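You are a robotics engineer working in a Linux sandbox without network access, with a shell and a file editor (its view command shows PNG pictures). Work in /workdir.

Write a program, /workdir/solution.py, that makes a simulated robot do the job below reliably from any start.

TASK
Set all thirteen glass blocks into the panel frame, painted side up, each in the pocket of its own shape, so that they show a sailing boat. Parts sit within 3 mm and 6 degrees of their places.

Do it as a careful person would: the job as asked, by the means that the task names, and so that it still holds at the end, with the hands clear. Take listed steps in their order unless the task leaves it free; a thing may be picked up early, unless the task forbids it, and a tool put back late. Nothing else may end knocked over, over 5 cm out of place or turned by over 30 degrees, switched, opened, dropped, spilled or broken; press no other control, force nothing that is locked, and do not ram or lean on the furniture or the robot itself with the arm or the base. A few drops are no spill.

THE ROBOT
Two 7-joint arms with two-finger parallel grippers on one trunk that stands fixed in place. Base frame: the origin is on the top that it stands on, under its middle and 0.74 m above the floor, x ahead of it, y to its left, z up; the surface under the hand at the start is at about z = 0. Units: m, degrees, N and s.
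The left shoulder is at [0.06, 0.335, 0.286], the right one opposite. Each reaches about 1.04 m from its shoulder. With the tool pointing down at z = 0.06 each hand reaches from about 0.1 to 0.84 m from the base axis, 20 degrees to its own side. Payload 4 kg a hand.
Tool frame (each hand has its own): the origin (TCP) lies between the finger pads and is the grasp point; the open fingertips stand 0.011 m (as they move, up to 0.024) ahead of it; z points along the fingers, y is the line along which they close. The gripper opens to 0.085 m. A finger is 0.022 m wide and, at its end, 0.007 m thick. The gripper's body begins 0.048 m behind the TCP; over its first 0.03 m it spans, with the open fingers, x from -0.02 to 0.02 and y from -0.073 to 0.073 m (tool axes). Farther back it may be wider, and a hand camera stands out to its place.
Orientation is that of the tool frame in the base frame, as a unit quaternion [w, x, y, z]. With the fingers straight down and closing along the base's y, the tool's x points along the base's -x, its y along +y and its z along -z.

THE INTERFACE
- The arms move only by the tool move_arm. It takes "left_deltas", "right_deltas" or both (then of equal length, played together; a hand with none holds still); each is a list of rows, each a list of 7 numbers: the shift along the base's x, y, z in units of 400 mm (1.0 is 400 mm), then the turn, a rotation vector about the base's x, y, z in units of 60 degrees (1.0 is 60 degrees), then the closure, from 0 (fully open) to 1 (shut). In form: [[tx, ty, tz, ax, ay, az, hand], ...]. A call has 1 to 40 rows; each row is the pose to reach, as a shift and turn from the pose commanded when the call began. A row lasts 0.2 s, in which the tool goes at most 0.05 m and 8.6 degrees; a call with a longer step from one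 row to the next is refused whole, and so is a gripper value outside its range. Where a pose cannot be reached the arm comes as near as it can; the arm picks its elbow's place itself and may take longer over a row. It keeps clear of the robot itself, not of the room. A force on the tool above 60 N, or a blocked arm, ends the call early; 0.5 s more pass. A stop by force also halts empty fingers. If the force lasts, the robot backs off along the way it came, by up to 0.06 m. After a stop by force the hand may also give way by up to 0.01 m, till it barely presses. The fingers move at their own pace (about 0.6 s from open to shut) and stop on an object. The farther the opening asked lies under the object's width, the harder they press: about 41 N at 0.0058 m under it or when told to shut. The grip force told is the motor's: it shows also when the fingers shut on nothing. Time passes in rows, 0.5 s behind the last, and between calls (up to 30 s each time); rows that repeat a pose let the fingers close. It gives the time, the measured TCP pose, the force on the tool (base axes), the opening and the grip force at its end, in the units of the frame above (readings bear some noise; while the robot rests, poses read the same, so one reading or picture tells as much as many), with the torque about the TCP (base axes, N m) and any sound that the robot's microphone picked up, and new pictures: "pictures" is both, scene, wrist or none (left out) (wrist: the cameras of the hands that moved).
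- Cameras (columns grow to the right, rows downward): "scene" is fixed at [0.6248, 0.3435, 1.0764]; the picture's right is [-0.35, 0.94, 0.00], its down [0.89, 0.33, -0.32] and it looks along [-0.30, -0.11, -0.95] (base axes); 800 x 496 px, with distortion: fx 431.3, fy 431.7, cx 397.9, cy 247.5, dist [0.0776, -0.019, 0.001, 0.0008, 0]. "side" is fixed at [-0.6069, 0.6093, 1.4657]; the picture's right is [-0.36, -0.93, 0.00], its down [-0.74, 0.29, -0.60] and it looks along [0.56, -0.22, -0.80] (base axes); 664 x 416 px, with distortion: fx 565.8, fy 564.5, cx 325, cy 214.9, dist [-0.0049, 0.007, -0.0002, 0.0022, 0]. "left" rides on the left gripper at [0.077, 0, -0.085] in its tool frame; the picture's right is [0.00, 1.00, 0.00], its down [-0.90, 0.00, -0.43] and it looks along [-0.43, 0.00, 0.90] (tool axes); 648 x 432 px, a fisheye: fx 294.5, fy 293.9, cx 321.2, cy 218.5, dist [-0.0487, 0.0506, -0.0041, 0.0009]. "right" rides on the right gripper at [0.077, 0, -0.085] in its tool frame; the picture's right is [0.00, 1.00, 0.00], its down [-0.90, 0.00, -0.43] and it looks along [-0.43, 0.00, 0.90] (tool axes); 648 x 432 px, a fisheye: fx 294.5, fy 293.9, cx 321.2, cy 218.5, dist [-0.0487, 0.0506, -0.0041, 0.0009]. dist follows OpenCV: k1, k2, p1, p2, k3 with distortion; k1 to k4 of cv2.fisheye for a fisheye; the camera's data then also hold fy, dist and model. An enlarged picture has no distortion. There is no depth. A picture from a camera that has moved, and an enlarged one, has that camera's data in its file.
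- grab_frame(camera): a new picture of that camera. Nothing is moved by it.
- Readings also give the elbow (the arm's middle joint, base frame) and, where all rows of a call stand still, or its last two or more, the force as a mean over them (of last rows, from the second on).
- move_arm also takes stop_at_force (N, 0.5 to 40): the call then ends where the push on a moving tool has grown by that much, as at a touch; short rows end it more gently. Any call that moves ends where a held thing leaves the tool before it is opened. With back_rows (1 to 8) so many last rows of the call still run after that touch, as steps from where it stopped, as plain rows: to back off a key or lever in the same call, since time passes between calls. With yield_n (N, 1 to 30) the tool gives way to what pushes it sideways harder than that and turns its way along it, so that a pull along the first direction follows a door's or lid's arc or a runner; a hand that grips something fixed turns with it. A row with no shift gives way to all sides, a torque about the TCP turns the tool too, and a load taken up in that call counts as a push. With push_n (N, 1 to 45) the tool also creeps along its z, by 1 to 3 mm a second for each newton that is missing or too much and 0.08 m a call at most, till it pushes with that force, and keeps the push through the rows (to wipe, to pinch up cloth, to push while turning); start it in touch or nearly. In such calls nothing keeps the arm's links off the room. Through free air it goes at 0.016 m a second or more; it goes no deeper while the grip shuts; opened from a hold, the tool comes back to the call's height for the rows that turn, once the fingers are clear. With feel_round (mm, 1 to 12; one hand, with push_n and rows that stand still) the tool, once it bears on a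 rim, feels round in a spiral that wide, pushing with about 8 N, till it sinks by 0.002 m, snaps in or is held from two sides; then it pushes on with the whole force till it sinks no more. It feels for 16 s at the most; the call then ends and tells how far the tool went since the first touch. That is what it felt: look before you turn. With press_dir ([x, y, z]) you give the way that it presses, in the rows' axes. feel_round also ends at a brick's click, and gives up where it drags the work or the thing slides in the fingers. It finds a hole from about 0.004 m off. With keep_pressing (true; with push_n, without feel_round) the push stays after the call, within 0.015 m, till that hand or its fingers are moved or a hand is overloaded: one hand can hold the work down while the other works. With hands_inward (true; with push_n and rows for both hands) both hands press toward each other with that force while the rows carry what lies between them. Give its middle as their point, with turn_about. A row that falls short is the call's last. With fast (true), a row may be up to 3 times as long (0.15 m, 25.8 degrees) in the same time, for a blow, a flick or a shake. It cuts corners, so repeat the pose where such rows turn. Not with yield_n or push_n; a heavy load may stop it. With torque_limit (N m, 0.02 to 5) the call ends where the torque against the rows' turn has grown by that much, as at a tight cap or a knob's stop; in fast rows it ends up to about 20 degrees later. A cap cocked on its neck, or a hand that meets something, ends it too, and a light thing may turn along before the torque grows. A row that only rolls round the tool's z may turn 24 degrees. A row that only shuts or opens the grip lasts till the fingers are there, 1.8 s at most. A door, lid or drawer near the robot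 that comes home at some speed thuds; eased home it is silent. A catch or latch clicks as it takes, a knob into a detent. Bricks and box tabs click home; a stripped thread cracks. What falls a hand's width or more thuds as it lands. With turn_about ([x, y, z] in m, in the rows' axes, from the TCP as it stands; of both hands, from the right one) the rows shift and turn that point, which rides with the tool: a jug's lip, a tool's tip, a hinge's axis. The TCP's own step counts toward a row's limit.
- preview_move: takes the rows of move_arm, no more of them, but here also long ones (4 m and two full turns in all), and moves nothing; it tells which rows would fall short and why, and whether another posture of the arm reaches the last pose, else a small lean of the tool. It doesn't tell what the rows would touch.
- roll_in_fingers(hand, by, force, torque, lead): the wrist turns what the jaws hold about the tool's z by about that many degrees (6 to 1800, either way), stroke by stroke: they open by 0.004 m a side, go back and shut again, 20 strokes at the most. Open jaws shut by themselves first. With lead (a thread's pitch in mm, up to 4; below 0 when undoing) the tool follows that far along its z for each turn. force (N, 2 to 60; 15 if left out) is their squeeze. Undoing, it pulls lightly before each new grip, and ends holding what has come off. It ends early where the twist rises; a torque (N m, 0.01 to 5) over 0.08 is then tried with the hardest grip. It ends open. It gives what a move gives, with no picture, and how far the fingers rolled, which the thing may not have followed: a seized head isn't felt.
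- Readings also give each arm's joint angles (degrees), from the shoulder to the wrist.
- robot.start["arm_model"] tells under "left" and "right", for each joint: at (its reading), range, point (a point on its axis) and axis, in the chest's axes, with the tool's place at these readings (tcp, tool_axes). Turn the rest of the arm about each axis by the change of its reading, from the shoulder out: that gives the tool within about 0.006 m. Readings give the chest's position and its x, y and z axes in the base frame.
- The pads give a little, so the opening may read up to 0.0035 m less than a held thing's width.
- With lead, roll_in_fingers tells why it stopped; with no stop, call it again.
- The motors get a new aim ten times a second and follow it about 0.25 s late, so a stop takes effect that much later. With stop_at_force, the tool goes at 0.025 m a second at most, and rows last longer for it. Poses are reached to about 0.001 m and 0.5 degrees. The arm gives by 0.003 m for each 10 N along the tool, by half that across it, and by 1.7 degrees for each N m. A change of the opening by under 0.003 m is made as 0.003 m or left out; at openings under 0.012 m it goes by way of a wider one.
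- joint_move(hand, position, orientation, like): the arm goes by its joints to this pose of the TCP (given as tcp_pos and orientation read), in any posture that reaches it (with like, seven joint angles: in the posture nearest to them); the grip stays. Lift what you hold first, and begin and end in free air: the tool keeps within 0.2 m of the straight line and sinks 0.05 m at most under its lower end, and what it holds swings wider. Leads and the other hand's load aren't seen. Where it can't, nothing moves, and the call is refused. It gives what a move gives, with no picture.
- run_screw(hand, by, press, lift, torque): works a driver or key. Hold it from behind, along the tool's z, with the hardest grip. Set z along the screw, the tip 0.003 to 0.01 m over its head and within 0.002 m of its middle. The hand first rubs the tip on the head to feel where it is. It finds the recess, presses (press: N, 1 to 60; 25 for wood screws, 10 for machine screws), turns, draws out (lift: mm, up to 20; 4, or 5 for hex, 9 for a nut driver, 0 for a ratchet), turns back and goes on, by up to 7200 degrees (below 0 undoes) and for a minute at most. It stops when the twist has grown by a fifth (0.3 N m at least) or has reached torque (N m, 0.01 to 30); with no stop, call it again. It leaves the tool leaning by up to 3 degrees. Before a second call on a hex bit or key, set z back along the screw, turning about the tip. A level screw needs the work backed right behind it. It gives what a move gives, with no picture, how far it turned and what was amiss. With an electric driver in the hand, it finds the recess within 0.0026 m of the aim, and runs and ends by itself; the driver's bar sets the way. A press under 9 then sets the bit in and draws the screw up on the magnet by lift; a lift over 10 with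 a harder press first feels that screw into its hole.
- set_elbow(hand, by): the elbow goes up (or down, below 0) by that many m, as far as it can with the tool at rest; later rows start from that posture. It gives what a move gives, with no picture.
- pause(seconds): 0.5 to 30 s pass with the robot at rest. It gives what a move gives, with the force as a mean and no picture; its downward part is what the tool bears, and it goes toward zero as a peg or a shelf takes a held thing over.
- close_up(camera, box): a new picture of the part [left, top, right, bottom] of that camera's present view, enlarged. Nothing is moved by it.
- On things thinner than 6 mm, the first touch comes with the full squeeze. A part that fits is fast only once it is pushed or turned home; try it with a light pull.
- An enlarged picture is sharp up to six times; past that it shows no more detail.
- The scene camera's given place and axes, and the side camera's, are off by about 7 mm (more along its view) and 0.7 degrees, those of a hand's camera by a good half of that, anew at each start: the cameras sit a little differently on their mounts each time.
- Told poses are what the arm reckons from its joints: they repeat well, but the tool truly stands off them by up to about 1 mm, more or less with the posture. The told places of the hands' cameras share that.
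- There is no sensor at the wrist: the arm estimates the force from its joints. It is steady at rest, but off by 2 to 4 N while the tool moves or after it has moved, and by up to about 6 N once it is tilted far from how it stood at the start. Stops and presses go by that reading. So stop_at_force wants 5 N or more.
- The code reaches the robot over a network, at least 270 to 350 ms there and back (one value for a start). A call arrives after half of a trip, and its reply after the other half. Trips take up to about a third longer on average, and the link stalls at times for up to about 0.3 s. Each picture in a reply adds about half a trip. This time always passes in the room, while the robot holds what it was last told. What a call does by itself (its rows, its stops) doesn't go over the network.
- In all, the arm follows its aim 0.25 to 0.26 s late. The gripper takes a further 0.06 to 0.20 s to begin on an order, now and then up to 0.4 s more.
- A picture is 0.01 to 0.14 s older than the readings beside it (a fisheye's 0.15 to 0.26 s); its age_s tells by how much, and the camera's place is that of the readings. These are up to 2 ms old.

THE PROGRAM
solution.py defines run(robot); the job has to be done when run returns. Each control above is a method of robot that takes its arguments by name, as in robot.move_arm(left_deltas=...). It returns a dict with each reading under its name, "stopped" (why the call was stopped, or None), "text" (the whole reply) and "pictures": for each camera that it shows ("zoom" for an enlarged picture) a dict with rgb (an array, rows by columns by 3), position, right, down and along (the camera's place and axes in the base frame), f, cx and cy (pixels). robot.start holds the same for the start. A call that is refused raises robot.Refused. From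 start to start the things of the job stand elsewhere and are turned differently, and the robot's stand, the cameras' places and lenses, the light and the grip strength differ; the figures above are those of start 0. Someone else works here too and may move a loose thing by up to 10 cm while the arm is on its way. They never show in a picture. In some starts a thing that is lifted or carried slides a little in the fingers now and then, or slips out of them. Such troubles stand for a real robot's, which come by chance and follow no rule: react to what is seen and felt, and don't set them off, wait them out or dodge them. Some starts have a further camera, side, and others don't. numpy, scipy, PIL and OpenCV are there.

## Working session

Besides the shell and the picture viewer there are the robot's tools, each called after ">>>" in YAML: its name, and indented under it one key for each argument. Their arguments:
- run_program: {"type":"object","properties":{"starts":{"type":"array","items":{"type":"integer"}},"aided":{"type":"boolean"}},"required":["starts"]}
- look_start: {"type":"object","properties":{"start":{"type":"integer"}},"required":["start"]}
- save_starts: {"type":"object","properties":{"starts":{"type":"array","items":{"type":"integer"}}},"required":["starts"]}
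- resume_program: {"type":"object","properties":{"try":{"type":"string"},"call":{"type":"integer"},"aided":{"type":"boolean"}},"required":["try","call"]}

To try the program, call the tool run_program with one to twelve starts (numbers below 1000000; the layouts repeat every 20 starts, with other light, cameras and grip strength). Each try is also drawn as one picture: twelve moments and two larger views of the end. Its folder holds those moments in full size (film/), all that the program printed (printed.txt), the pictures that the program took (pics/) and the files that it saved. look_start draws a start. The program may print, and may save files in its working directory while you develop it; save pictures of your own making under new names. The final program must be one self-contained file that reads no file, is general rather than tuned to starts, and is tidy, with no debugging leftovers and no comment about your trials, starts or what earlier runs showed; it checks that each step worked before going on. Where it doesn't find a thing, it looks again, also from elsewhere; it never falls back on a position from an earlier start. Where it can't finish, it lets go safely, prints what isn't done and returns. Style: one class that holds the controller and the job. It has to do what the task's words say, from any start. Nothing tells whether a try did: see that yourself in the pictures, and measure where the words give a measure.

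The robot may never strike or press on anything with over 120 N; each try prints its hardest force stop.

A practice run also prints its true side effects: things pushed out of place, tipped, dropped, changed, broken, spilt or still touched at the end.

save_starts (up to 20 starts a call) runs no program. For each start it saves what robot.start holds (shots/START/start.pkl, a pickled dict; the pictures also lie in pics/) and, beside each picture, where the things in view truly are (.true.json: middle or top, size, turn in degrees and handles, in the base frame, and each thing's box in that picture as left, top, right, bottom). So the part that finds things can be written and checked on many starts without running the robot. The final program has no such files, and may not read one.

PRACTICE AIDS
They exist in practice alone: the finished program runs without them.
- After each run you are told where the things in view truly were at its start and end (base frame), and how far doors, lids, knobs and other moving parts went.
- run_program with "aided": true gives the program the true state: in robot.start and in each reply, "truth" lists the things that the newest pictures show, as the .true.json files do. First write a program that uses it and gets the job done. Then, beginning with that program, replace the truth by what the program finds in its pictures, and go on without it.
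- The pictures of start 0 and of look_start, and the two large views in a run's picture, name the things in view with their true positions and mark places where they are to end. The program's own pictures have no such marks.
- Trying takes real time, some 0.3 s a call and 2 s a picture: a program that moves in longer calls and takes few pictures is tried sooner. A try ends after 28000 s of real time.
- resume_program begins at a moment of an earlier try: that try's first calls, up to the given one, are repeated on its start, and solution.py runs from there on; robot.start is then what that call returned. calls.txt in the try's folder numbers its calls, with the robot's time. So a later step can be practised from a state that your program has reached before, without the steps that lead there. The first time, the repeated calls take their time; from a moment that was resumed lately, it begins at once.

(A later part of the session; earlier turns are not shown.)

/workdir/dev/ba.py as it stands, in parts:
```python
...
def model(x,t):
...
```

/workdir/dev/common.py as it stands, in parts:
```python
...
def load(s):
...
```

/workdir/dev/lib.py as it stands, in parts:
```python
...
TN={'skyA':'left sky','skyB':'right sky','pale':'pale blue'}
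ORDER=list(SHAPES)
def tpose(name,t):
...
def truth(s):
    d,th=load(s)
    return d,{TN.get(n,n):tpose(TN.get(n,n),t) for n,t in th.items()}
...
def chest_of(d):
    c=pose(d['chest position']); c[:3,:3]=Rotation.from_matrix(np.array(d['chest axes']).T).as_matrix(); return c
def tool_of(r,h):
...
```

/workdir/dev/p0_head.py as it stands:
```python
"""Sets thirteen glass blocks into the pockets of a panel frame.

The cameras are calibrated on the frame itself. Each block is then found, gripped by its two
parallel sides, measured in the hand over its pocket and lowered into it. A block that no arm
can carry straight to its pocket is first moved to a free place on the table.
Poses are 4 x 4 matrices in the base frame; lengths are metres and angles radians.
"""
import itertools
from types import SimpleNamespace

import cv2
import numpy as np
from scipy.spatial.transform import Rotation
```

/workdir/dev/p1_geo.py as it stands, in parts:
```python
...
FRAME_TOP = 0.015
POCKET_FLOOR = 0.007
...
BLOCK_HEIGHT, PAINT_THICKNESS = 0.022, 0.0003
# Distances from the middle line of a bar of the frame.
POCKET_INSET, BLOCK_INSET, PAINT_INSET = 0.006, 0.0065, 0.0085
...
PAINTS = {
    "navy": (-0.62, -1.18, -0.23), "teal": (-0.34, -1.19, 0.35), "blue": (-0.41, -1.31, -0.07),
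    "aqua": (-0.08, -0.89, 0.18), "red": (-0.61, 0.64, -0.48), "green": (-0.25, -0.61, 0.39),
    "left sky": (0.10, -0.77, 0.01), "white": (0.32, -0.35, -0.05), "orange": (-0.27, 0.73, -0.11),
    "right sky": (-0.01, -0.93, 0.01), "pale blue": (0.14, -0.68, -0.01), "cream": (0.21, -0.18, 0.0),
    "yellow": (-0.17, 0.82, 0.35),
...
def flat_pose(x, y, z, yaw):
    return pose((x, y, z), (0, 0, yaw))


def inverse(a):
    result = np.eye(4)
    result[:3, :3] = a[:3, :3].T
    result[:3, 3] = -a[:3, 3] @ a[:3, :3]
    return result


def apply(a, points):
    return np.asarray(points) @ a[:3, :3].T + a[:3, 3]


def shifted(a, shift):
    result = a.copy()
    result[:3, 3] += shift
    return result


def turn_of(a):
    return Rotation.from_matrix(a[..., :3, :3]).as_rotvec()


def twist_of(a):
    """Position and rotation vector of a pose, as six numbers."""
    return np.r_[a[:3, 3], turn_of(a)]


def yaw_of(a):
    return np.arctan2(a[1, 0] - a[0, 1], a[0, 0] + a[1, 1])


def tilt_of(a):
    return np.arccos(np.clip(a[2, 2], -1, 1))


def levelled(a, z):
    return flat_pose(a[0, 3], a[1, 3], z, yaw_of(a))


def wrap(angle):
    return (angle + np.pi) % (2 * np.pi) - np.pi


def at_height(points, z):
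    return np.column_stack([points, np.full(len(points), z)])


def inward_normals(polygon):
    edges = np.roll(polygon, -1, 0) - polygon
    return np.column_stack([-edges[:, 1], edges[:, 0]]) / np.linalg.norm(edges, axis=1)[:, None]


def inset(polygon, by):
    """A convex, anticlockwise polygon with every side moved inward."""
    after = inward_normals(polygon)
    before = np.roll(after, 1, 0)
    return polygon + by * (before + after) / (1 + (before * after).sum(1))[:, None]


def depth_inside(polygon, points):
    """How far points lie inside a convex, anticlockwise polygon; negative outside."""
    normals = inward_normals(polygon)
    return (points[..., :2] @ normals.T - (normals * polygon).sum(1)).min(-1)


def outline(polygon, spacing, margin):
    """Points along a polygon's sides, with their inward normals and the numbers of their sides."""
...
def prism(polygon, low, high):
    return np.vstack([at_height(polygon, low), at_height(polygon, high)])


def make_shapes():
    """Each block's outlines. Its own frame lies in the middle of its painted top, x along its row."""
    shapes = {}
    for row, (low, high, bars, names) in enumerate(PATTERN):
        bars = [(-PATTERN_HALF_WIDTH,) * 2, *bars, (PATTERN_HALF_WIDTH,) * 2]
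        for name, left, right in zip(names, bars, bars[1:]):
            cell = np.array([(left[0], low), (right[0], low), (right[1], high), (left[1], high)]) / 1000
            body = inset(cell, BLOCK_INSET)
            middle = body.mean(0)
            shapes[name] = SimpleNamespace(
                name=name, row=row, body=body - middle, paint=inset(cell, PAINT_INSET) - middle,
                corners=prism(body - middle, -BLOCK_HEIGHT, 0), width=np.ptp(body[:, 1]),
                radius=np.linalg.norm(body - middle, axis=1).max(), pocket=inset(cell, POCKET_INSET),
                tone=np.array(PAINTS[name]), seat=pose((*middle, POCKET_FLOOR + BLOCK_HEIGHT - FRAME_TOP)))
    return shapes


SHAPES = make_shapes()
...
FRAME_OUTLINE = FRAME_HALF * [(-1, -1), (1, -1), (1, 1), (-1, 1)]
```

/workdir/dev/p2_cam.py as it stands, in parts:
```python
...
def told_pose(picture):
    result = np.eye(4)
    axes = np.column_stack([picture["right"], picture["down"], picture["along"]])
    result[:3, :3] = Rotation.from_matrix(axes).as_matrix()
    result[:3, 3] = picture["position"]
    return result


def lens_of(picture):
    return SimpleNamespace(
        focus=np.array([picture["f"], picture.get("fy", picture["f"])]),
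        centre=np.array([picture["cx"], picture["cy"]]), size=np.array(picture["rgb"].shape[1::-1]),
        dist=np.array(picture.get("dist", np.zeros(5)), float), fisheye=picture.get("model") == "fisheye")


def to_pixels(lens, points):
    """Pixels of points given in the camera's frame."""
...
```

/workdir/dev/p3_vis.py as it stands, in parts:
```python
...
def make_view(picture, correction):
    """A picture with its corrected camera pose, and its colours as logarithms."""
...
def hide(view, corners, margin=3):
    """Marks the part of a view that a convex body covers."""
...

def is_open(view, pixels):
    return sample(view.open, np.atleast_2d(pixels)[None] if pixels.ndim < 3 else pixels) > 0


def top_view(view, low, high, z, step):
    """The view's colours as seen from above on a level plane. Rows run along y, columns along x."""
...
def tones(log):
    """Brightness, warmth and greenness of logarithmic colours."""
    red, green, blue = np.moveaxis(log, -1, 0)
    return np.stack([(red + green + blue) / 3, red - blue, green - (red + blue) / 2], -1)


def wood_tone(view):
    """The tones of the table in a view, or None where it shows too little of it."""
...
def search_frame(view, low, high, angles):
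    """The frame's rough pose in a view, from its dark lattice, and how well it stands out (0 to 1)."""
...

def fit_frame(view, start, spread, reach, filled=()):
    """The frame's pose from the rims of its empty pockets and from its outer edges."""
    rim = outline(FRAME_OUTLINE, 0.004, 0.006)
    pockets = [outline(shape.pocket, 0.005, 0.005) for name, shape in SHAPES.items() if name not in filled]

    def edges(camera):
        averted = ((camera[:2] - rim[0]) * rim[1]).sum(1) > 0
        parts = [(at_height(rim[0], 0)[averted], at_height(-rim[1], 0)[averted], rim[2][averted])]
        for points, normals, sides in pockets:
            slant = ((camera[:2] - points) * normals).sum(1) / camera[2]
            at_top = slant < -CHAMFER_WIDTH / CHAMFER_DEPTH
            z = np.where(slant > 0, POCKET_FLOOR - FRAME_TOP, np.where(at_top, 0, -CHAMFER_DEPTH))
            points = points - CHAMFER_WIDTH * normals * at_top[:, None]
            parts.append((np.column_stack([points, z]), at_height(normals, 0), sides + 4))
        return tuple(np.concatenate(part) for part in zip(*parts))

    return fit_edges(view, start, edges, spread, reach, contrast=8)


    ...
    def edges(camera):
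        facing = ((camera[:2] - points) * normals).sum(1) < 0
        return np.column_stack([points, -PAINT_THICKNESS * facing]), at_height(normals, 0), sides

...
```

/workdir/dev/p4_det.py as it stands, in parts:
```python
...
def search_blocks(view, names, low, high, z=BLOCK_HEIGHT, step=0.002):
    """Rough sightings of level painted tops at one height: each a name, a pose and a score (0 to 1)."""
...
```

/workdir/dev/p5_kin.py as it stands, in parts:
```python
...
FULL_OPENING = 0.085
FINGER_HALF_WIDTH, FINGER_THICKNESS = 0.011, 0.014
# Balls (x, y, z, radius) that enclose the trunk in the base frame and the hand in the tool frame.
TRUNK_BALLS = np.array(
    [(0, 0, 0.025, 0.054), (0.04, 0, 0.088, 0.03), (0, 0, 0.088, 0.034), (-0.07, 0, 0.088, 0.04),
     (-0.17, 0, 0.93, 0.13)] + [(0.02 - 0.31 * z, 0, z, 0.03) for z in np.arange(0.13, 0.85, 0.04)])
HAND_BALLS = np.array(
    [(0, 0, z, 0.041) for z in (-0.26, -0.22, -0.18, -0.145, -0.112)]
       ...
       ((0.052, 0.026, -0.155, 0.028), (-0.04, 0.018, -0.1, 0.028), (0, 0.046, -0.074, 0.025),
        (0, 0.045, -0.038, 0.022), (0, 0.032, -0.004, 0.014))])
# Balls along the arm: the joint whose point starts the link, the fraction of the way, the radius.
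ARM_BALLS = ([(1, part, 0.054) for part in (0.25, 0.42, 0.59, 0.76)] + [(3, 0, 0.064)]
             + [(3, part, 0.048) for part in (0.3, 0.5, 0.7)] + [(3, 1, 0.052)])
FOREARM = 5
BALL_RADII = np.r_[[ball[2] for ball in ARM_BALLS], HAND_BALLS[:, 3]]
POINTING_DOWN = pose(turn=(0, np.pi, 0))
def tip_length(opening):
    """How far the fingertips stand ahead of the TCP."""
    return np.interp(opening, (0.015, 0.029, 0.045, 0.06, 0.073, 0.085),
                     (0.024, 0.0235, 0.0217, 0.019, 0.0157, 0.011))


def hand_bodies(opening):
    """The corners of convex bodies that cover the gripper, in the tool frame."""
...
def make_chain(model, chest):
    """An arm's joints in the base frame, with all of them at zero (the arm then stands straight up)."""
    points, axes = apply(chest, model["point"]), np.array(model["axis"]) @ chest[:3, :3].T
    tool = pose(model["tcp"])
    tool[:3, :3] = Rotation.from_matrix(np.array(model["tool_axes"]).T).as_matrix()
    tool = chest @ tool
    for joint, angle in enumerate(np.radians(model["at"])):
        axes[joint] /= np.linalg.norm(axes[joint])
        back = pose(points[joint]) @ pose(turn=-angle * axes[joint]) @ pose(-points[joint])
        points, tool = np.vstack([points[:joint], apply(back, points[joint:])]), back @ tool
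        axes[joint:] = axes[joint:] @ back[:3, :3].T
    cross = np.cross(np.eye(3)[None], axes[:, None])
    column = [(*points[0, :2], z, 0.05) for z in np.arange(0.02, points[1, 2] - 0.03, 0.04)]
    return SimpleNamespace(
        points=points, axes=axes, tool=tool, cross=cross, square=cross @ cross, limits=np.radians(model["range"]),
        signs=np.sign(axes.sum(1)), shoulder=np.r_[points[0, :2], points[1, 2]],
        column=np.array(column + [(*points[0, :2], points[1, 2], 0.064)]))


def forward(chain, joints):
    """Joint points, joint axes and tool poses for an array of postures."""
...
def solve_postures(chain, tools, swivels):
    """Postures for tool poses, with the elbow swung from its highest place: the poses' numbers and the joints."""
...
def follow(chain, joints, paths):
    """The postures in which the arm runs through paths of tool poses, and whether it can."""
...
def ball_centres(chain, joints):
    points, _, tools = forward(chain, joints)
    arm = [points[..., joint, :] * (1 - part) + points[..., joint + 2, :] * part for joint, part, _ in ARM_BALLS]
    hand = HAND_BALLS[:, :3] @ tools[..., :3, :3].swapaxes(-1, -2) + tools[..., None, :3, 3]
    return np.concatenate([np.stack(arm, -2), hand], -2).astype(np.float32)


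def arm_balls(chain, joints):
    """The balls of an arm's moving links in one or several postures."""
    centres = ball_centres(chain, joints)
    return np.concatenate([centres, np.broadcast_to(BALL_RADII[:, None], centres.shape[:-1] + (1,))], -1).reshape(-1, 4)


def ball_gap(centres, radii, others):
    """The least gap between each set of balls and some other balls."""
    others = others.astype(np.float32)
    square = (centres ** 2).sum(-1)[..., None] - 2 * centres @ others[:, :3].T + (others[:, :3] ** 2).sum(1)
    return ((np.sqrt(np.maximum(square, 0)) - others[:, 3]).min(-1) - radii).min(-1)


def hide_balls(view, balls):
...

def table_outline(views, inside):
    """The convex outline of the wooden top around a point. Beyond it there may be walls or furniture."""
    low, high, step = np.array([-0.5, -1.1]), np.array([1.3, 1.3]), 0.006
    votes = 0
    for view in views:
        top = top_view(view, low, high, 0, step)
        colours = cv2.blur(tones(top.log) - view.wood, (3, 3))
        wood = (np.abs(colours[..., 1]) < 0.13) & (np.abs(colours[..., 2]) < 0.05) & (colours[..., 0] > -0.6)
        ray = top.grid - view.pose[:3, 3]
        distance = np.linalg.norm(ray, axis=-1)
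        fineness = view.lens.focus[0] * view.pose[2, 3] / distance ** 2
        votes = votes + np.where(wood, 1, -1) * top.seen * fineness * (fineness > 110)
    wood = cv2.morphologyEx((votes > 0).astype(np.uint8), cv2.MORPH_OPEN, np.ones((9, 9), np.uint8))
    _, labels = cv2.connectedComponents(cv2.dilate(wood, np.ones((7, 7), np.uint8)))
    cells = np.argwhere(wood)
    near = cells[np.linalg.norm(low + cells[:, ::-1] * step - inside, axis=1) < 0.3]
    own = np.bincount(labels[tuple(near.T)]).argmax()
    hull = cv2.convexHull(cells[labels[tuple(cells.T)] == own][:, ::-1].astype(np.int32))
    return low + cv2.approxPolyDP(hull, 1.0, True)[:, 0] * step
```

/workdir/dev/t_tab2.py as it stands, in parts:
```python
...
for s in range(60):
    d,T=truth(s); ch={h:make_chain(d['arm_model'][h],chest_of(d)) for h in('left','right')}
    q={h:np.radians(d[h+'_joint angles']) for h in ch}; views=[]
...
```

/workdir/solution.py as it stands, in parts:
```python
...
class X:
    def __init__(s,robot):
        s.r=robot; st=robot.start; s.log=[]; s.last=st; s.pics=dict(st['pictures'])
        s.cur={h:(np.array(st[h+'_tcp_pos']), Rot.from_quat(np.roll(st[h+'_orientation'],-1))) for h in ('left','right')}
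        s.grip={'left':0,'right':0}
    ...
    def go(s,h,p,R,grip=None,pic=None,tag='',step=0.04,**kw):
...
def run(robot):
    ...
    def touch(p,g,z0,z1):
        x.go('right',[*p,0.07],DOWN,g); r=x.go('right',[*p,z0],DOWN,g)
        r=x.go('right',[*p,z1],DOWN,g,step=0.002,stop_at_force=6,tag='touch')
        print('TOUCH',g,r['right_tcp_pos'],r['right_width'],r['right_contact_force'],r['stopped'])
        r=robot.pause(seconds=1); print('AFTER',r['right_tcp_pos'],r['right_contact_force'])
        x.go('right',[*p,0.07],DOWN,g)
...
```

```bash
cd /workdir/dev; python3 - <<'E'
s=open('p5_kin.py').read()
s=s.replace('''    [(0, 0, 0.025, 0.054), (0.04, 0, 0.088, 0.03), (0, 0, 0.088, 0.034), (-0.07, 0, 0.088, 0.04),
     (-0.17, 0, 0.93, 0.13)] + [(0.02 - 0.31 * z, 0, z, 0.03) for z in np.arange(0.13, 0.85, 0.04)])
''','''    [(0, 0, 0.025, 0.054), (0.04, 0, 0.088, 0.03), (0, 0, 0.088, 0.034), (-0.07, 0, 0.088, 0.04)]
    + [(0.02 - 0.31 * z, 0, z, 0.03) for z in np.arange(0.13, 0.85, 0.04)])
HEAD_BALL = (-0.17, 0, 0.93, 0.13)
''')
s=s.replace('''        (0, 0.045, -0.038, 0.022), (0, 0.032, -0.004, 0.014))])
''','''        (0, 0.045, -0.038, 0.022))]
    + [(0, side * 0.032, -0.004, 0.014) for side in (-1, 1)])
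''')
s=s.replace("FINGER_HALF_WIDTH, FINGER_THICKNESS = 0.011, 0.014\n","")
s=s.replace("FOREARM = 5\n","UPPER_ARM, FOREARM, HAND, FINGERS = slice(0, 5), slice(5, 9), slice(9, None), -2\n")
a=s.index('def table_outline'); s=s[:a]+'''def table_outline(views, balls):
    """The convex outline of the wooden top and of some balls. Beyond it there may be walls or furniture."""
    low, high, step = np.array([-0.5, -1.1]), np.array([1.3, 1.3]), 0.006
    votes = 0
    for view in views:
        top = top_view(view, low, high, 0, step)
        colours = cv2.blur(tones(top.log) - view.wood, (3, 3))
        wood = (np.abs(colours[..., 1]) < 0.13) & (np.abs(colours[..., 2]) < 0.05) & (colours[..., 0] > -0.6)
        fineness = view.lens.focus[0] * view.pose[2, 3] / ((top.grid - view.pose[:3, 3]) ** 2).sum(-1)
        votes = votes + np.where(wood, 1, -1) * top.seen * fineness * (fineness > 110)
    wood = cv2.morphologyEx((votes > 0).astype(np.uint8), cv2.MORPH_OPEN, np.ones((9, 9), np.uint8))
    for ball in balls:
        cv2.circle(wood, np.round((ball[:2] - low) / step).astype(int).tolist(), round(ball[3] / step), 1, -1)
    return low + cv2.approxPolyDP(cv2.convexHull(cv2.findNonZero(wood)), 1.0, True)[:, 0] * step
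'''
s=s.replace('''    return SimpleNamespace(
        points=points, axes=axes, tool=tool, cross=cross, square=cross @ cross, limits=np.radians(model["range"]),
''','''    limits = np.radians(model["range"])
    limits[3, 0] = np.radians(8)  # a straight elbow cannot be steered
    return SimpleNamespace(
        points=points, axes=axes, tool=tool, cross=cross, square=cross @ cross, limits=limits,
''')
open('p5_kin.py','w').write(s)
E
cat > p6_plan.py <<'E'

# ----------------------------------------------------------------------------- planning

HOVER = 0.08  # how far above a grip the hand waits and looks
CARRY_HEIGHT = BLOCK_HEIGHT + 0.044  # of a carried block's top
GRIP_GAP, RELEASE_GAP, SQUEEZE = 0.014, 0.005, 0.01  # openings over and under a block's width
DEEPEST_FALL = 0.0042  # a block is let go at most this far above its pocket's floor
LEAST_GAP, EASY_GAP = 0.008, 0.04
TRAVEL_FLOOR = 0.07
SWIVELS = np.radians([0, -18, 18, -38, 38])
JOINT_WEIGHTS = np.array([1, 1, 1, 1, 0.6, 0.6, 0.25])
# Joints 2 to 6 of postures that keep an arm close to its own foot.
FOLDS = np.radians([(-10, 0, 120, 0, 70), (0, 0, 85, 0, 95), (-20, 0, 60, 0, 95), (-15, 0, 30, 0, 20)])


def clearance(chain, joints, room, floor=0.0):
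    """How far an arm keeps from the room, from itself and (0.1 m a radian) from its joints' ends."""
    centres = ball_centres(chain, joints)
    normals = inward_normals(room.outline)
    inside = centres[..., :2] @ normals.T - (normals * room.outline).sum(1) - BALL_RADII[:, None]
    inside[..., UPPER_ARM, normals[:, 0] > 0.3] += 0.1  # the elbow may lean over the table's near edge
    apart = np.linalg.norm(centres[..., HAND, None, :] - centres[..., None, UPPER_ARM, :], axis=-1)
    return np.min([
        ball_gap(centres, BALL_RADII, room.balls),
        ball_gap(centres[..., FOREARM.start:, :], BALL_RADII[FOREARM.start:], chain.column),
        inside.min((-1, -2)),
        (apart - BALL_RADII[HAND, None] - BALL_RADII[UPPER_ARM]).min((-1, -2)),
        (centres[..., 2] - BALL_RADII)[..., :FINGERS].min(-1) - floor,
        0.1 * np.minimum(joints - chain.limits[:, 0], chain.limits[:, 1] - joints).min(-1)], 0)


def effort(joints, others):
    return np.linalg.norm((joints - others) * JOINT_WEIGHTS, axis=-1)


def tightness(gap):
    return np.where(gap > LEAST_GAP, (np.maximum(EASY_GAP - gap, 0) / 0.02) ** 2, np.inf)


def posture_cost(joints, now):
    """Prefers an elbow that stands high, in a posture near the present one."""
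    return 0.15 * effort(joints, now) + 0.25 * joints[:, 2] ** 2 + 0.1 * joints[:, 4] ** 2


def between(corners, steps):
    """Evenly spaced postures along the lines through each set of corner postures."""
    parts = np.arange(steps)[:, None] / steps
    lines = corners[..., :-1, None, :] * (1 - parts) + corners[..., 1:, None, :] * parts
    return np.concatenate([lines.reshape(*corners.shape[:-2], -1, 7), corners[..., -1:, :]], -2)


def find_way(chain, start, goal, room):
    """The corner postures of a free way from one posture to another, or None."""
    ends = clearance(chain, np.array([start, goal]), room, TRAVEL_FLOOR)
    needed = np.interp(np.linspace(0, 1, 43), (0, 0.2, 0.8, 1), np.minimum((ends[0], 1, 1, ends[1]), 0.03)) - 0.006
    random = np.random.default_rng(0)
    for count, spread in ((1, 0), (40, 0.05), (80, 0.2), (150, 0.45), (300, 0.8)):
        ways = start + np.linspace(0, 1, 4)[:, None] * (goal - start) + np.zeros((count, 1, 1))
        if spread:
            vias = start + np.sort(random.random((count, 2, 1)), 1) * (goal - start)
            fold = FOLDS[random.integers(len(FOLDS), size=(count, 1))]
            vias[..., 1:6] += random.random((count, 1, 1)) * min(1, 8 * spread) * (fold - vias[..., 1:6])
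            ways[:, 1:3] = vias + spread * random.normal(size=(count, 2, 7)) * (1, 0.5, 1, 0.5, 1, 0.5, 1)
        free = (clearance(chain, between(ways, 14), room, TRAVEL_FLOOR) > needed).all(1)
        if free.any():
            best = ways[free][effort(ways[free, 1:], ways[free, :-1]).sum(1).argmin()]
            return best if spread else best[::3]
    return None


def finger_points(width, opening):
    """The fingers' lowest corners in the tool frame, holding a block and opened around it."""
    corners = ((0.011, 0.001, 0), (0.011, 0.007, 0), (0.0075, 0.0135, 0.0065), (0.011, 0.007, 0.012),
               (0.018, 0.03, 0.036))
    return np.array([(x * half, side * (gap / 2 + y), tip_length(width) - back) for half, y, back in corners
                     for gap in (width, opening) for side in (-1, 1) for x in (-1, 0, 1)])


def headroom(tools, points, bodies, margin):
    """How far points that ride with tool poses stay above the table and above bodies (pose, outline) on it."""
    points = points @ tools[..., :3, :3].swapaxes(-1, -2) + tools[..., None, :3, 3]
    floor = np.zeros(points.shape[:-1])
    for place, polygon in bodies:
        corners = apply(place, at_height(polygon, 0))
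        floor = np.maximum(floor, (depth_inside(corners[:, :2], points) > -margin) * corners[:, 2].max())
    return (points[..., 2] - floor).min(-1)


def grips_of(shape, pitches, rolls):
    """Ways to hold a block by its parallel sides, deep ones first. Each has the tool's pose in the block's frame."""
    short = min(shape.body[:2], shape.body[2:], key=lambda side: np.ptp(side[:, 0]))
    grips = []
    for flip, pitch, roll in itertools.product((0, np.pi), np.radians(pitches), np.radians(rolls)):
        lean = pose(turn=(0, 0, flip)) @ pose(turn=(roll, pitch, 0)) @ POINTING_DOWN
        grips.append([SimpleNamespace(
            pose=pose((short[:, 0].mean() / 2, 0, -depth)) @ lean @ pose((0, 0, -tip_length(shape.width))),
            width=shape.width + BLOCK_HEIGHT * abs(roll) / 2, spare=spare, kind=(flip, pitch, roll),
            cost=2.5 * abs(pitch) + 8 * abs(roll) + 60 * (0.012 - depth) + 80 * (GRIP_GAP - spare))
            for depth in (0.012, 0.009, 0.0075, 0.0055) for spare in (GRIP_GAP, 0.007)
            if depth > 0.003 + shape.width * abs(roll) / 2])
    return grips


def route(source, way):
    """The poses of a block that is carried from above one pose to above the goal of a way."""
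    height = max(CARRY_HEIGHT, source[2, 3] + 0.025)
    line = way.goal[:2, 3] - source[:2, 3]
    aside = way.bulge * line[::-1] * (1, -1) / max(np.linalg.norm(line), 0.1)
    turn = way.turn + wrap(yaw_of(way.goal) - yaw_of(source) - way.turn)
    lean = turn_of(inverse(levelled(source, 0)) @ source)
    poses = []
    for part in np.linspace(0, 1, 19):
        arch = part * (1 - part)
        place = source[:2, 3] + (part + way.lag * arch) * line + 4 * arch * aside
        poses.append(flat_pose(*place, height, yaw_of(source) + (part - way.lag * arch) * turn)
                     @ pose(turn=max(0, 1 - 4 * part) * lean))
    return poses


def ways_to(source, goals, winding):
    """Ways to turn a block towards each goal: on a straight line, or also on bent ones."""
    ways = []
    for goal in goals:
        short = wrap(yaw_of(goal) - yaw_of(source))
        for turn in (short, short - 2 * np.pi * np.sign(short)):
            for bulge, lag in itertools.product((0, -0.1, 0.1), (0, -1, 1)) if winding else [(0, 0)]:
                if abs(turn) < 5.3:
                    ways.append(SimpleNamespace(goal=goal, turn=turn, bulge=bulge, lag=lag,
                                                cost=0.08 * abs(turn) + 2 * abs(bulge) + 0.1 * abs(lag)))
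    return ways


def stations(source, way):
    """The poses of a block's frame as the hand passes from gripping it to leaving it at its goal."""
    return [source, shifted(source, (0, 0, HOVER)), *route(source, way), way.goal, shifted(way.goal, (0, 0, HOVER))]


def best_carry(arm, room, source, grips, ways):
    """The cheapest grip, posture and way in which an arm can carry a block, or None."""
    index, joints = solve_postures(arm.chain, [source @ grip.pose for grip in grips], SWIVELS)
    cost = np.array([grips[i].cost for i in index]) + posture_cost(joints, arm.joints)
    at_source = cost + tightness(clearance(arm.chain, joints, room))
    starts = [i for i in np.argsort(at_source)[:36] if np.isfinite(at_source[i])]
    if not starts:
        return None
    start, way = np.array(list(itertools.product(starts, range(len(ways))))).T
    paths = np.array([stations(source, each) for each in ways])[way]
    postures, able = follow(arm.chain, joints[start], paths @ np.array([[grips[i].pose] for i in index[start]]))
    able &= ((postures > arm.chain.limits[:, 0]) & (postures < arm.chain.limits[:, 1])).all((1, 2))
    if not able.any():
        return None
    start, way, postures = start[able], way[able], postures[able]
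    gap = clearance(arm.chain, postures, room).min(1)
    cost = cost[start] + tightness(gap) + [ways[i].cost for i in way] + 0.25 * postures[:, -2, 2] ** 2
    best = cost.argmin()
    if np.isinf(cost[best]):
        return None
    return SimpleNamespace(arm=arm, source=source, grip=grips[index[start[best]]], way=ways[way[best]],
                           postures=postures[best], gap=gap[best], cost=cost[best])


def rows_through(start, poses, closure):
    """Rows for move_arm that lead through poses, as shifts and turns from a start."""
    rows, last = [], np.zeros(3)
    for target in poses:
        turn = turn_of(target @ inverse(start))
        other = turn * (1 - 2 * np.pi / max(np.linalg.norm(turn), 1e-6))
        last = min(turn, other, key=lambda each: np.linalg.norm(each - last))
        rows.append([*((target[:3, 3] - start[:3, 3]) / 0.4).tolist(), *(last / np.radians(60)).tolist(), closure])
    return rows


def in_steps(start, poses):
    """Fills in a line of poses, so that each step fits into one row."""
    steps = []
    for before, after in zip([start, *poses], poses):
        shift, turn = after[:3, 3] - before[:3, 3], turn_of(inverse(before) @ after)
        count = 1 + int(max(np.linalg.norm(shift) / 0.03, np.linalg.norm(turn) / np.radians(7.5)))
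        steps += [shifted(before @ pose(turn=turn * part), shift * part) for part in np.arange(1, count + 1) / count]
    return steps
E
```

```text
(no output)
```

```bash
cd /workdir/dev; python3 - <<'E'
s=open('p0_head.py').read()
s=s.replace("from scipy.spatial.transform","from scipy.optimize import least_squares, linear_sum_assignment\nfrom scipy.spatial.transform")
open('p0_head.py','w').write(s)
s=open('p1_geo.py').read()
s=s.replace('''def wrap(angle):''','''def raised(a, by):
    return shifted(a, (0, 0, by))


def apart(a, b):
    """The distance between two poses, seen from above."""
    return np.linalg.norm(a[:2, 3] - b[:2, 3])


def is_near(a, b, distance, degrees):
    twist = twist_of(inverse(a) @ b)
    return np.linalg.norm(twist[:3]) < distance and np.linalg.norm(twist[3:]) < np.radians(degrees)


def wrap(angle):''')
s=s.replace('''def make_shapes():''','''def ring(middle, radius):
    angles = np.radians(np.arange(0, 360, 30))
    return middle + radius * at_height(np.column_stack([np.cos(angles), np.sin(angles)]), 0)


def make_shapes():''')
s=s.replace('''                tone=np.array(PAINTS[name]), seat=pose((*middle, POCKET_FLOOR + BLOCK_HEIGHT - FRAME_TOP)))
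''','''                tone=np.array(PAINTS[name]), seat=pose((*middle, SEATED_TOP - FRAME_TOP)),
                symmetries=(0, np.pi) if left[0] == left[1] and right[0] == right[1] else (0,))
''')
s=s.replace("# Distances from the middle","SEATED_TOP = POCKET_FLOOR + BLOCK_HEIGHT\n# Distances from the middle")
open('p1_geo.py','w').write(s)

s=open('p3_vis.py').read()
s=s.replace('''def is_open(view''','''def copy_of(view):
    return SimpleNamespace(**{**vars(view), "open": view.open.copy()})


def is_open(view''')
s=s.replace('''def fit_frame(view, start, spread, reach, filled=()):
    """The frame's pose from the rims of its empty pockets and from its outer edges."""
    rim = outline(FRAME_OUTLINE, 0.004, 0.006)
    pockets = [outline(shape.pocket, 0.005, 0.005) for name, shape in SHAPES.items() if name not in filled]
''','''def fit_frame(view, start, spread, reach, filled=()):
    """The frame's pose from the rims of its empty pockets and from its outer edges."""
    rim = outline(FRAME_OUTLINE, 0.004, 0.006)
    pockets = [outline(shape.pocket, 0.003, 0.004) for name, shape in SHAPES.items() if name not in filled]
    view = copy_of(view)
    for name in filled:
        hide(view, apply(start @ SHAPES[name].seat, prism(inset(SHAPES[name].body, -0.001), -0.014, 0)))
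''')
s+='''

def is_firm(fit):
    """Whether a fit of the frame rests on edges both along and across its rows."""
    along, across = ([part for group, part in fit.groups.items() if group % 2 == odd] for odd in (0, 1))
    return fit.support > 0.5 and max(along, default=0) > 0.45 and max(across, default=0) > 0.45


def is_whole(fit):
    """Whether a fit of a block has found all four edges of its paint."""
    return len(fit.groups) == 4 and min(fit.groups.values()) > 0.5 and fit.support > 0.8


def solve_mount(sights, frame):
    """A hand camera's correction and the frame's pose, from sights of it, and the worst sight's miss (1 is usual).

    A sight is the camera's told pose and the frame's pose as seen from the camera.
    """
    def unpack(numbers):
        return pose(numbers[:3], numbers[3:6]), levelled(frame, FRAME_TOP) @ flat_pose(*numbers[6:8], 0, numbers[8])

    def misses(numbers):
        correction, place = unpack(numbers)
        seen = [twist_of(inverse(place) @ told @ correction @ local) for told, local in sights]
        return np.r_[(seen / np.repeat((3e-4, 2e-3), 3)).ravel(), numbers / np.repeat((0.003, 0.008, 0.02), 3)]

    best = least_squares(misses, np.zeros(9), x_scale=1e-3)
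    return *unpack(best.x), np.abs(best.fun[:-9]).max()
'''
open('p3_vis.py','w').write(s)

s=open('p4_det.py').read()
s+='''

def share_out(sightings, names):
    """Gives each name the pose of one sighting, so that no place has two names and the scores are highest."""
    spots = []
    for sighting in sorted(sightings, key=lambda each: -each.score):
        spot = next((spot for spot in spots if apart(spot[0].pose, sighting.pose) < 0.028), None)
        if spot is None:
            spots.append([sighting])
        elif all(each.name != sighting.name for each in spot):
            spot.append(sighting)
    best = {(names.index(each.name), column): each for column, spot in enumerate(spots) for each in spot}
    gains = np.zeros((len(names), len(spots)))
    for cell, sighting in best.items():
        gains[cell] = max(sighting.score - 0.45, 0)
    return {best[cell].name: best[cell].pose
            for cell in zip(*linear_sum_assignment(gains, maximize=True)) if gains[cell] > 0}


def spot_frame(view, middle, radius, angles, filled=()):
    """The best fit of the frame near a point, guessed from its lattice and from the blocks set in it."""
    low, high = middle[:2] - radius - 0.16, middle[:2] + radius + 0.16
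    guesses = [search_frame(view, low, high, angles)[1]]
    seen = sorted(search_blocks(view, filled, low, high, SEATED_TOP), key=lambda each: -each.score)
    guesses += [each.pose @ inverse(SHAPES[each.name].seat) for each in seen[:5]]
    fits = [fit_frame(view, guess, (0.01, 0.01, 0.006, 0.01, 0.01, 0.06), 0.008, filled) for guess in guesses]
    return max(fits, key=lambda fit: fit.support * fit.count)


def fit_resting(view, shape, guess):
    """The exact pose of a block that lies about as guessed, or None."""
    fit = fit_paint(view, shape, guess, (0.004, 0.004, 0.001, 0.008, 0.008, 0.1), 0.003)
    same_plane = abs(fit.pose[2, 3] - guess[2, 3]) < 0.0025 and fit.pose[:3, 2] @ guess[:3, 2] > 0.998
    return fit.pose if is_whole(fit) and same_plane else None


def fits_anyhow(view, shape, middle, radius):
    """Exact poses of a block near a point, which may lean on something or lie on top of it; the best first."""
    leans = [(0, 0, 0)] + [0.35 * np.array((np.cos(way), np.sin(way), 0)) for way in np.radians(np.arange(0, 360, 60))]
    guesses = []
    for z in (0.027, 0.038, 0.051):
        for rough in search_blocks(view, [shape.name], middle[:2] - radius, middle[:2] + radius, z):
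            for lean in leans:
                plane, seen = pose(rough.pose[:3, 3], lean), copy_of(view)
                seen.pose = inverse(plane) @ view.pose
                near = np.full(2, shape.radius + 0.02)
                guesses += [(each.score, plane @ each.pose) for each in search_blocks(seen, [shape.name], -near, near, 0)]
    fits = [fit_paint(view, shape, guess, (0.008, 0.008, 0.012, 0.25, 0.25, 0.15), 0.004)
            for _, guess in sorted(guesses, key=lambda each: -each[0])[:25]]
    return [fit.pose for fit in sorted(fits, key=lambda fit: fit.error / (fit.support + 0.01) ** 4)
            if is_whole(fit) and fit.error < 0.4 and -0.003 < apply(fit.pose, shape.corners)[:, 2].min() < 0.033]


def fit_held(view, shape, guess):
    """The exact pose of a block between the fingers, where it may have slid or swung, or None."""
    slides = itertools.product((0, -0.006, 0.006), (0, -0.005), np.radians([0, -12, 12, -25, 25, -40, 40]))
    for along, down, swing in sorted(slides, key=lambda slide: np.abs(slide) @ (1, 1, 0.03)):
        start = guess @ pose((along, 0, down - 0.005), (0, swing, 0)) @ pose((0, 0, 0.005))
        fit = fit_paint(view, shape, start, (0.004, 0.0015, 0.004, 0.02, 0.15, 0.02), 0.004)
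        if is_whole(fit):
            return fit.pose
    return None
'''
open('p4_det.py','w').write(s)
s=open('p6_plan.py').read()
s=s.replace("shifted(source, (0, 0, HOVER))","raised(source, HOVER)").replace("shifted(way.goal, (0, 0, HOVER))","raised(way.goal, HOVER)")
s=s.replace("    apart = np.linalg.norm(centres[..., HAND","    folded = np.linalg.norm(centres[..., HAND").replace("(apart - BALL_RADII","(folded - BALL_RADII")
open('p6_plan.py','w').write(s)
E
cat > p7_job.py <<'E'

# ----------------------------------------------------------------------------- the job

# Rows without filled neighbours leave more room for the fingers, so every other row comes first.
ORDER = sorted(SHAPES, key=lambda name: (0, 2, 3, 1).index(SHAPES[name].row))
MOST_TRIES = 10
TOUCH_FORCE = 8


class Glazier:
    """The controller of both arms and their cameras, and the job that they do."""

    def __init__(self, robot):
        self.robot = robot
        start = robot.start
        chest = pose(start["chest position"])
        chest[:3, :3] = Rotation.from_matrix(np.transpose(start["chest axes"])).as_matrix()
        self.arms = [SimpleNamespace(name=name, chain=make_chain(start["arm_model"][name], chest), closure=0.0)
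                     for name in ("left", "right")]
        self.read(start)
        for arm in self.arms:
            arm.mount = inverse(arm.tool) @ told_pose(start["pictures"][arm.name])
        self.cameras = {name: SimpleNamespace(lens=lens_of(picture), correction=np.eye(4), wood=None)
                        for name, picture in start["pictures"].items()}
        self.fixed_cameras = [name for name in self.cameras if name not in ("left", "right")]
        self.table = None  # the outline of the table
        self.frame = None  # the pose of the frame
        self.places = {}  # the poses of the loose blocks, as far as they are known
        self.seated = []  # the blocks that were seen in their pockets
        self.mirages = []  # names and poses of blocks that turned out not to be there
        self.setbacks = {name: [] for name in SHAPES}  # the kinds of grip that came to nothing
        self.tries = dict.fromkeys(SHAPES, 0)

    # ------------------------------------------------------------------------- moving

    def read(self, reply):
        for arm in self.arms:
            arm.tool = pose(reply[f"{arm.name}_tcp_pos"])
            arm.tool[:3, :3] = Rotation.from_quat(np.roll(reply[f"{arm.name}_orientation"], -1)).as_matrix()
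            arm.joints = np.radians(reply[f"{arm.name}_joint angles"])
            arm.opening = reply[f"{arm.name}_width"]

    def other(self, arm):
        return self.arms[arm is self.arms[0]]

    def room_for(self, arm, with_other_arm=False):
        other = self.other(arm)
        balls = [TRUNK_BALLS, [HEAD_BALL], other.chain.column]
        if with_other_arm:
            balls.append(arm_balls(other.chain, other.joints))
        return SimpleNamespace(outline=self.table, balls=np.vstack(balls))

    def move(self, arm, poses, opening=None, feeling=False):
        """Moves the tool through poses, if need be slowly and only until it touches. Tells if it arrived."""
        if opening is not None:
            arm.closure = float(np.clip(1 - opening / FULL_OPENING, 0, 1))
        steps = in_steps(arm.tool, poses) + poses[-1:]
        for first in range(0, len(steps), 36):
            orders = {f"{arm.name}_deltas": rows_through(arm.tool, steps[first:first + 36], arm.closure)}
            if feeling:
                orders["stop_at_force"] = TOUCH_FORCE
            reply = self.robot.move_arm(**orders)
            self.read(reply)
            if reply["stopped"] or not is_near(arm.tool, steps[:first + 36][-1], 0.004, 2.5):
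                return False
        return True

    def set_opening(self, arm, opening):
        arm.closure = float(np.clip(1 - opening / FULL_OPENING, 0, 1))
        self.read(self.robot.move_arm(**{f"{arm.name}_deltas": [[0, 0, 0, 0, 0, 0, arm.closure]] * 3}))

    def rise(self, arm, by=HOVER):
        """Lifts the tool straight up, slowly at first."""
        self.move(arm, [raised(arm.tool, part * by) for part in (0.06, 0.2, 1)])

    def in_reach(self, arm, poses):
        """Whether the robot itself holds that the tool can run through these poses."""
        reply = self.robot.preview_move(**{f"{arm.name}_deltas": rows_through(arm.tool, poses, arm.closure)})
        return "fall short" not in reply["text"]

    def is_free(self, arm, poses):
        """Whether the arm stays clear of the room and of the other arm on its way through tool poses."""
        postures, able = follow(arm.chain, arm.joints[None], np.array([in_steps(arm.tool, poses)]))
        return able[0] and clearance(arm.chain, postures, self.room_for(arm, True)).min() > LEAST_GAP / 2

    def swing(self, arm, way):
        """Leads an arm by its joints along a way, in pieces short enough that it cannot stray."""
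        for start, end in zip(way, way[1:]):
            for joints in np.linspace(start, end, 2 + int(effort(start, end) / 0.9))[1:]:
                tool = forward(arm.chain, joints)[2]
                try:
                    self.read(self.robot.joint_move(
                        hand=arm.name, position=tool[:3, 3].tolist(), like=np.degrees(joints).tolist(),
                        orientation=np.roll(Rotation.from_matrix(tool[:3, :3]).as_quat(), 1).tolist()))
                except self.robot.Refused:
                    return False
                if effort(arm.joints, joints) > 0.25:
                    return False
        return True

    def make_room(self, arm, postures):
        """Folds the other arm away if it stands where this one is to pass."""
        other, swept = self.other(arm), arm_balls(arm.chain, postures)
        if ball_gap(ball_centres(other.chain, other.joints), BALL_RADII, swept) > EASY_GAP:
            return True
        rests = np.array([(heading, *fold, np.clip(other.joints[6], -2.5, 2.5))
                          for heading in np.radians(np.arange(-150, 151, 15)) for fold in FOLDS])
        gap = ball_gap(ball_centres(other.chain, rests), BALL_RADII, swept)
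        cost = (tightness(np.minimum(gap, clearance(other.chain, rests, self.room_for(other), TRAVEL_FLOOR)))
                + 0.3 * effort(rests, other.joints) - 4 * np.minimum(gap, 0.25))
        for best in np.argsort(cost)[:min(4, np.isfinite(cost).sum())]:
            way = find_way(other.chain, other.joints, rests[best], self.room_for(other, True))
            if way is not None:
                return self.swing(other, way)
        return False

    def travel(self, arm, goal, onward=()):
        """Brings an empty hand's arm into a posture, with room for the postures that are to follow."""
        way = find_way(arm.chain, arm.joints, goal, self.room_for(arm))
        return (way is not None and self.make_room(arm, np.vstack([between(way, 14), *onward]))
                and self.swing(arm, way))

    def look_at(self, arms, point, distance, unlike=()):
        """Points one arm's camera at a point, if it can from another side than some headings. Returns that arm."""
        stands = np.array(list(itertools.product(np.radians(np.arange(0, 360, 30)), (0, 0.25, -0.35), (1, 1.4))))
        heading, pitch, farther = stands.T
        cost = np.abs(pitch) + 2 * farther + sum(2 * np.maximum(np.cos(heading - each) - 0.1, 0) for each in unlike)
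        options = []
        for arm in arms:
            tools = np.array([pose(turn=(0, 0, yaw)) @ pose(turn=(0, tilt, 0)) @ POINTING_DOWN
                              for yaw, tilt, _ in stands])
            cameras = tools @ arm.mount
            tools[:, :3, 3] = point - cameras[:, :3, 3] - distance * farther[:, None] * cameras[:, :3, 2]
            index, joints = solve_postures(arm.chain, tools, SWIVELS[:3])
            gap = clearance(arm.chain, joints, self.room_for(arm), TRAVEL_FLOOR)
            total = cost[index] + posture_cost(joints, arm.joints) + tightness(gap - 0.01)
            options += [(total[i], arm, joints[i], heading[index[i]]) for i in np.flatnonzero(np.isfinite(total))]
        for _, arm, joints, chosen in sorted(options, key=lambda option: option[0])[:5]:
            if self.travel(arm, joints):
                arm.heading = chosen
                return arm
        return None

    # ------------------------------------------------------------------------- seeing

    def view_of(self, name, picture, wide=True):
        """A camera's picture as a view in which the robot itself is left out."""
        camera = self.cameras[name]
        view = make_view(picture, camera.correction)
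        for arm in self.arms:
            if arm.name == name:
                for body in hand_bodies(arm.opening):
                    hide(view, apply(arm.tool, body))
            elif wide:
                hide_balls(view, arm_balls(arm.chain, arm.joints))
        if wide:
            hide_balls(view, np.vstack([TRUNK_BALLS, *(arm.chain.column for arm in self.arms)]))
        wood = wood_tone(view) if wide or camera.wood is None else None
        view.wood = camera.wood = camera.wood if wood is None else wood
        return view

    def wide_views(self, names):
        views = [self.view_of(name, self.robot.grab_frame(camera=name)["pictures"][name]) for name in names]
        return [view for view in views if view.wood is not None]

    def zoom(self, arm, points):
        """An enlarged view of some points through a hand's camera."""
        camera = self.cameras[arm.name]
        pixels = to_pixels(camera.lens, apply(inverse(arm.tool @ arm.mount @ camera.correction), points))
        low = np.clip(pixels.min(0), (70, 0), camera.lens.size - (180, 110))
        high = np.clip(pixels.max(0), low + 110, camera.lens.size - (70, 0))
        reply = self.robot.close_up(camera=arm.name, box=np.r_[low, high].astype(int).tolist())
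        return self.view_of(arm.name, reply["pictures"]["zoom"], wide=False)

    def table_points(self, spacing, margin):
        """A grid of points on the table that an arm can reach."""
        axes = [np.arange(low, high, spacing) for low, high in zip(self.table.min(0) + margin, self.table.max(0))]
        points = np.array(list(itertools.product(*axes)))
        reach = np.min([np.linalg.norm(points - arm.chain.shoulder[:2], axis=1) for arm in self.arms], 0)
        return points[(depth_inside(self.table, points) > margin - 0.001) & (reach < 0.85)]

    def sweep(self, near):
        """Yields wide views: first of the fixed cameras, then from over ever farther parts of the table."""
        yield self.wide_views(self.fixed_cameras)
        for point in sorted(self.table_points(0.24, 0.1), key=lambda point: np.linalg.norm(point - near[:2])):
            arm = self.look_at(self.arms, np.r_[point, 0], 0.33)
            if arm is not None:
                yield self.wide_views([arm.name, "scene"])

    def find_frame(self, views):
        """Finds the frame anywhere on the table in wide views."""
        middle, radius = (self.table.min(0) + self.table.max(0)) / 2, np.ptp(self.table, axis=0) / 2 - 0.16
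        for view in sorted(views, key=lambda view: view.pose[2, 3]):
            fit = spot_frame(view, middle, radius, np.radians(np.arange(0, 360, 4)), self.seated)
            if is_firm(fit) and fit.count > 300 - 20 * len(self.seated):
                self.frame = levelled(fit.pose, FRAME_TOP)
                return True
        return False

    def track_frame(self, view):
        """Measures the frame anew in a close view. Tells if it is still about where it was."""
        spread = (0.003, 0.003, 0.0007, 0.003, 0.003, 0.02)
        fit = fit_frame(view, levelled(self.frame, FRAME_TOP), spread, 0.005, self.seated)
        if is_firm(fit):
            self.frame = fit.pose
        return is_firm(fit)

    def calibrate(self, arm):
        """Finds how a hand's camera sits on its mount, from three views of the frame."""
        sights, headings = [], []
        for aim in ring(np.zeros(3), 0.045)[[0, 4, 8, 2, 6, 10, 1]]:
            if self.look_at([arm], apply(self.frame, aim), 0.26, headings[-2:]) is None:
                continue
            headings.append(arm.heading)
            view = self.zoom(arm, apply(self.frame, at_height(inset(FRAME_OUTLINE, -0.02), 0)))
            fit = fit_frame(view, self.frame, (0.01, 0.01, 0.005, 0.015, 0.015, 0.04), 0.012)
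            if not is_firm(fit):
                self.find_frame(self.wide_views([arm.name]))
                continue
            self.frame = levelled(fit.pose, FRAME_TOP)
            sights.append((view.told, inverse(view.pose) @ fit.pose))
            if len(sights) >= 3:
                correction, frame, miss = solve_mount(sights[-3:], self.frame)
                if miss < 4:
                    self.cameras[arm.name].correction, self.frame = correction, frame
                    return

    def get_bearings(self):
        """Finds the table, the frame and the blocks, and corrects the cameras on the frame."""
        views = {name: self.view_of(name, picture) for name, picture in self.robot.start["pictures"].items()}
        views = {name: view for name, view in views.items() if view.wood is not None}
        robot = np.vstack([balls for arm in self.arms for balls in (arm.chain.column, arm_balls(arm.chain, arm.joints))])
        self.table = table_outline(views.values(), robot)
        if not (self.find_frame(views.values()) or any(map(self.find_frame, self.sweep(self.table.mean(0))))):
            return False
        for arm in self.arms:
            self.calibrate(arm)
        for name, view in views.items():
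            camera = self.cameras[name]
            if name in self.fixed_cameras:
                fit = spot_frame(view, self.frame[:3, 3], 0.03, yaw_of(self.frame) + np.radians([-2, 0, 2]))
                if is_firm(fit) and is_near(fit.pose, self.frame, 0.035, 3):
                    camera.correction = inverse(view.told) @ self.frame @ inverse(fit.pose) @ view.pose
            view.pose = view.told @ camera.correction
        self.table = table_outline(views.values(), robot)
        self.survey(views.values())
        return True

    def survey(self, views):
        """Notes rough places for the blocks that are missing, from wide views."""
        names = [name for name in SHAPES if name not in self.seated and name not in self.places]
        sightings = []
        for view in map(copy_of, views):
            hide(view, apply(self.frame, prism(FRAME_OUTLINE, -FRAME_TOP, 0.014 if self.seated else 0)), margin=1)
            sightings += search_blocks(view, names, self.table.min(0), self.table.max(0))
        self.places.update(share_out([
            each for each in sightings
            if depth_inside(self.table, each.pose[:2, 3]) > 0.02 and not self.is_mirage(each.name, each.pose)
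            and all(apart(each.pose, place) > 0.028 for place in self.places.values())], names))

    def is_mirage(self, name, place):
        """Whether a block has been looked for in vain at a place more than once."""
        return sum(name == other and apart(place, where) < 0.02 for other, where in self.mirages) > 1

    def note(self, name, place):
        """Keeps the exact pose of a block, or counts it as seated."""
        self.places = {other: where for other, where in self.places.items()
                       if other != name and np.linalg.norm(where[:3, 3] - place[:3, 3]) > 0.02}
        if any(is_near(place, seat, 0.002, 3) for seat in self.seats(name)):
            self.seated.append(name)
        elif is_near(place, levelled(place, BLOCK_HEIGHT), 0.002, 2.5):
            self.places[name] = levelled(place, BLOCK_HEIGHT)
        else:
            self.places[name] = place

    def inspect(self, arm, name, point, radius):
        """Looks closely round a point and notes the blocks there. Tells if the named one is among them."""
        view, shape = self.zoom(arm, ring(point, radius)), SHAPES[name]
        place = fit_resting(view, shape, self.places[name]) if name in self.places else None
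        if place is None and view.wood is not None:
            loose = [other for other in SHAPES if other not in self.seated]
            flat = {each.name: exact for each in search_blocks(view, loose, point[:2] - radius, point[:2] + radius)
                    if (exact := fit_resting(view, SHAPES[each.name], each.pose)) is not None}
            place = flat.pop(name, None)
            for other, where in flat.items():
                self.note(other, where)
            if place is None:
                taken = [*flat.values(), *(self.seats(other)[0] for other in self.seated)]
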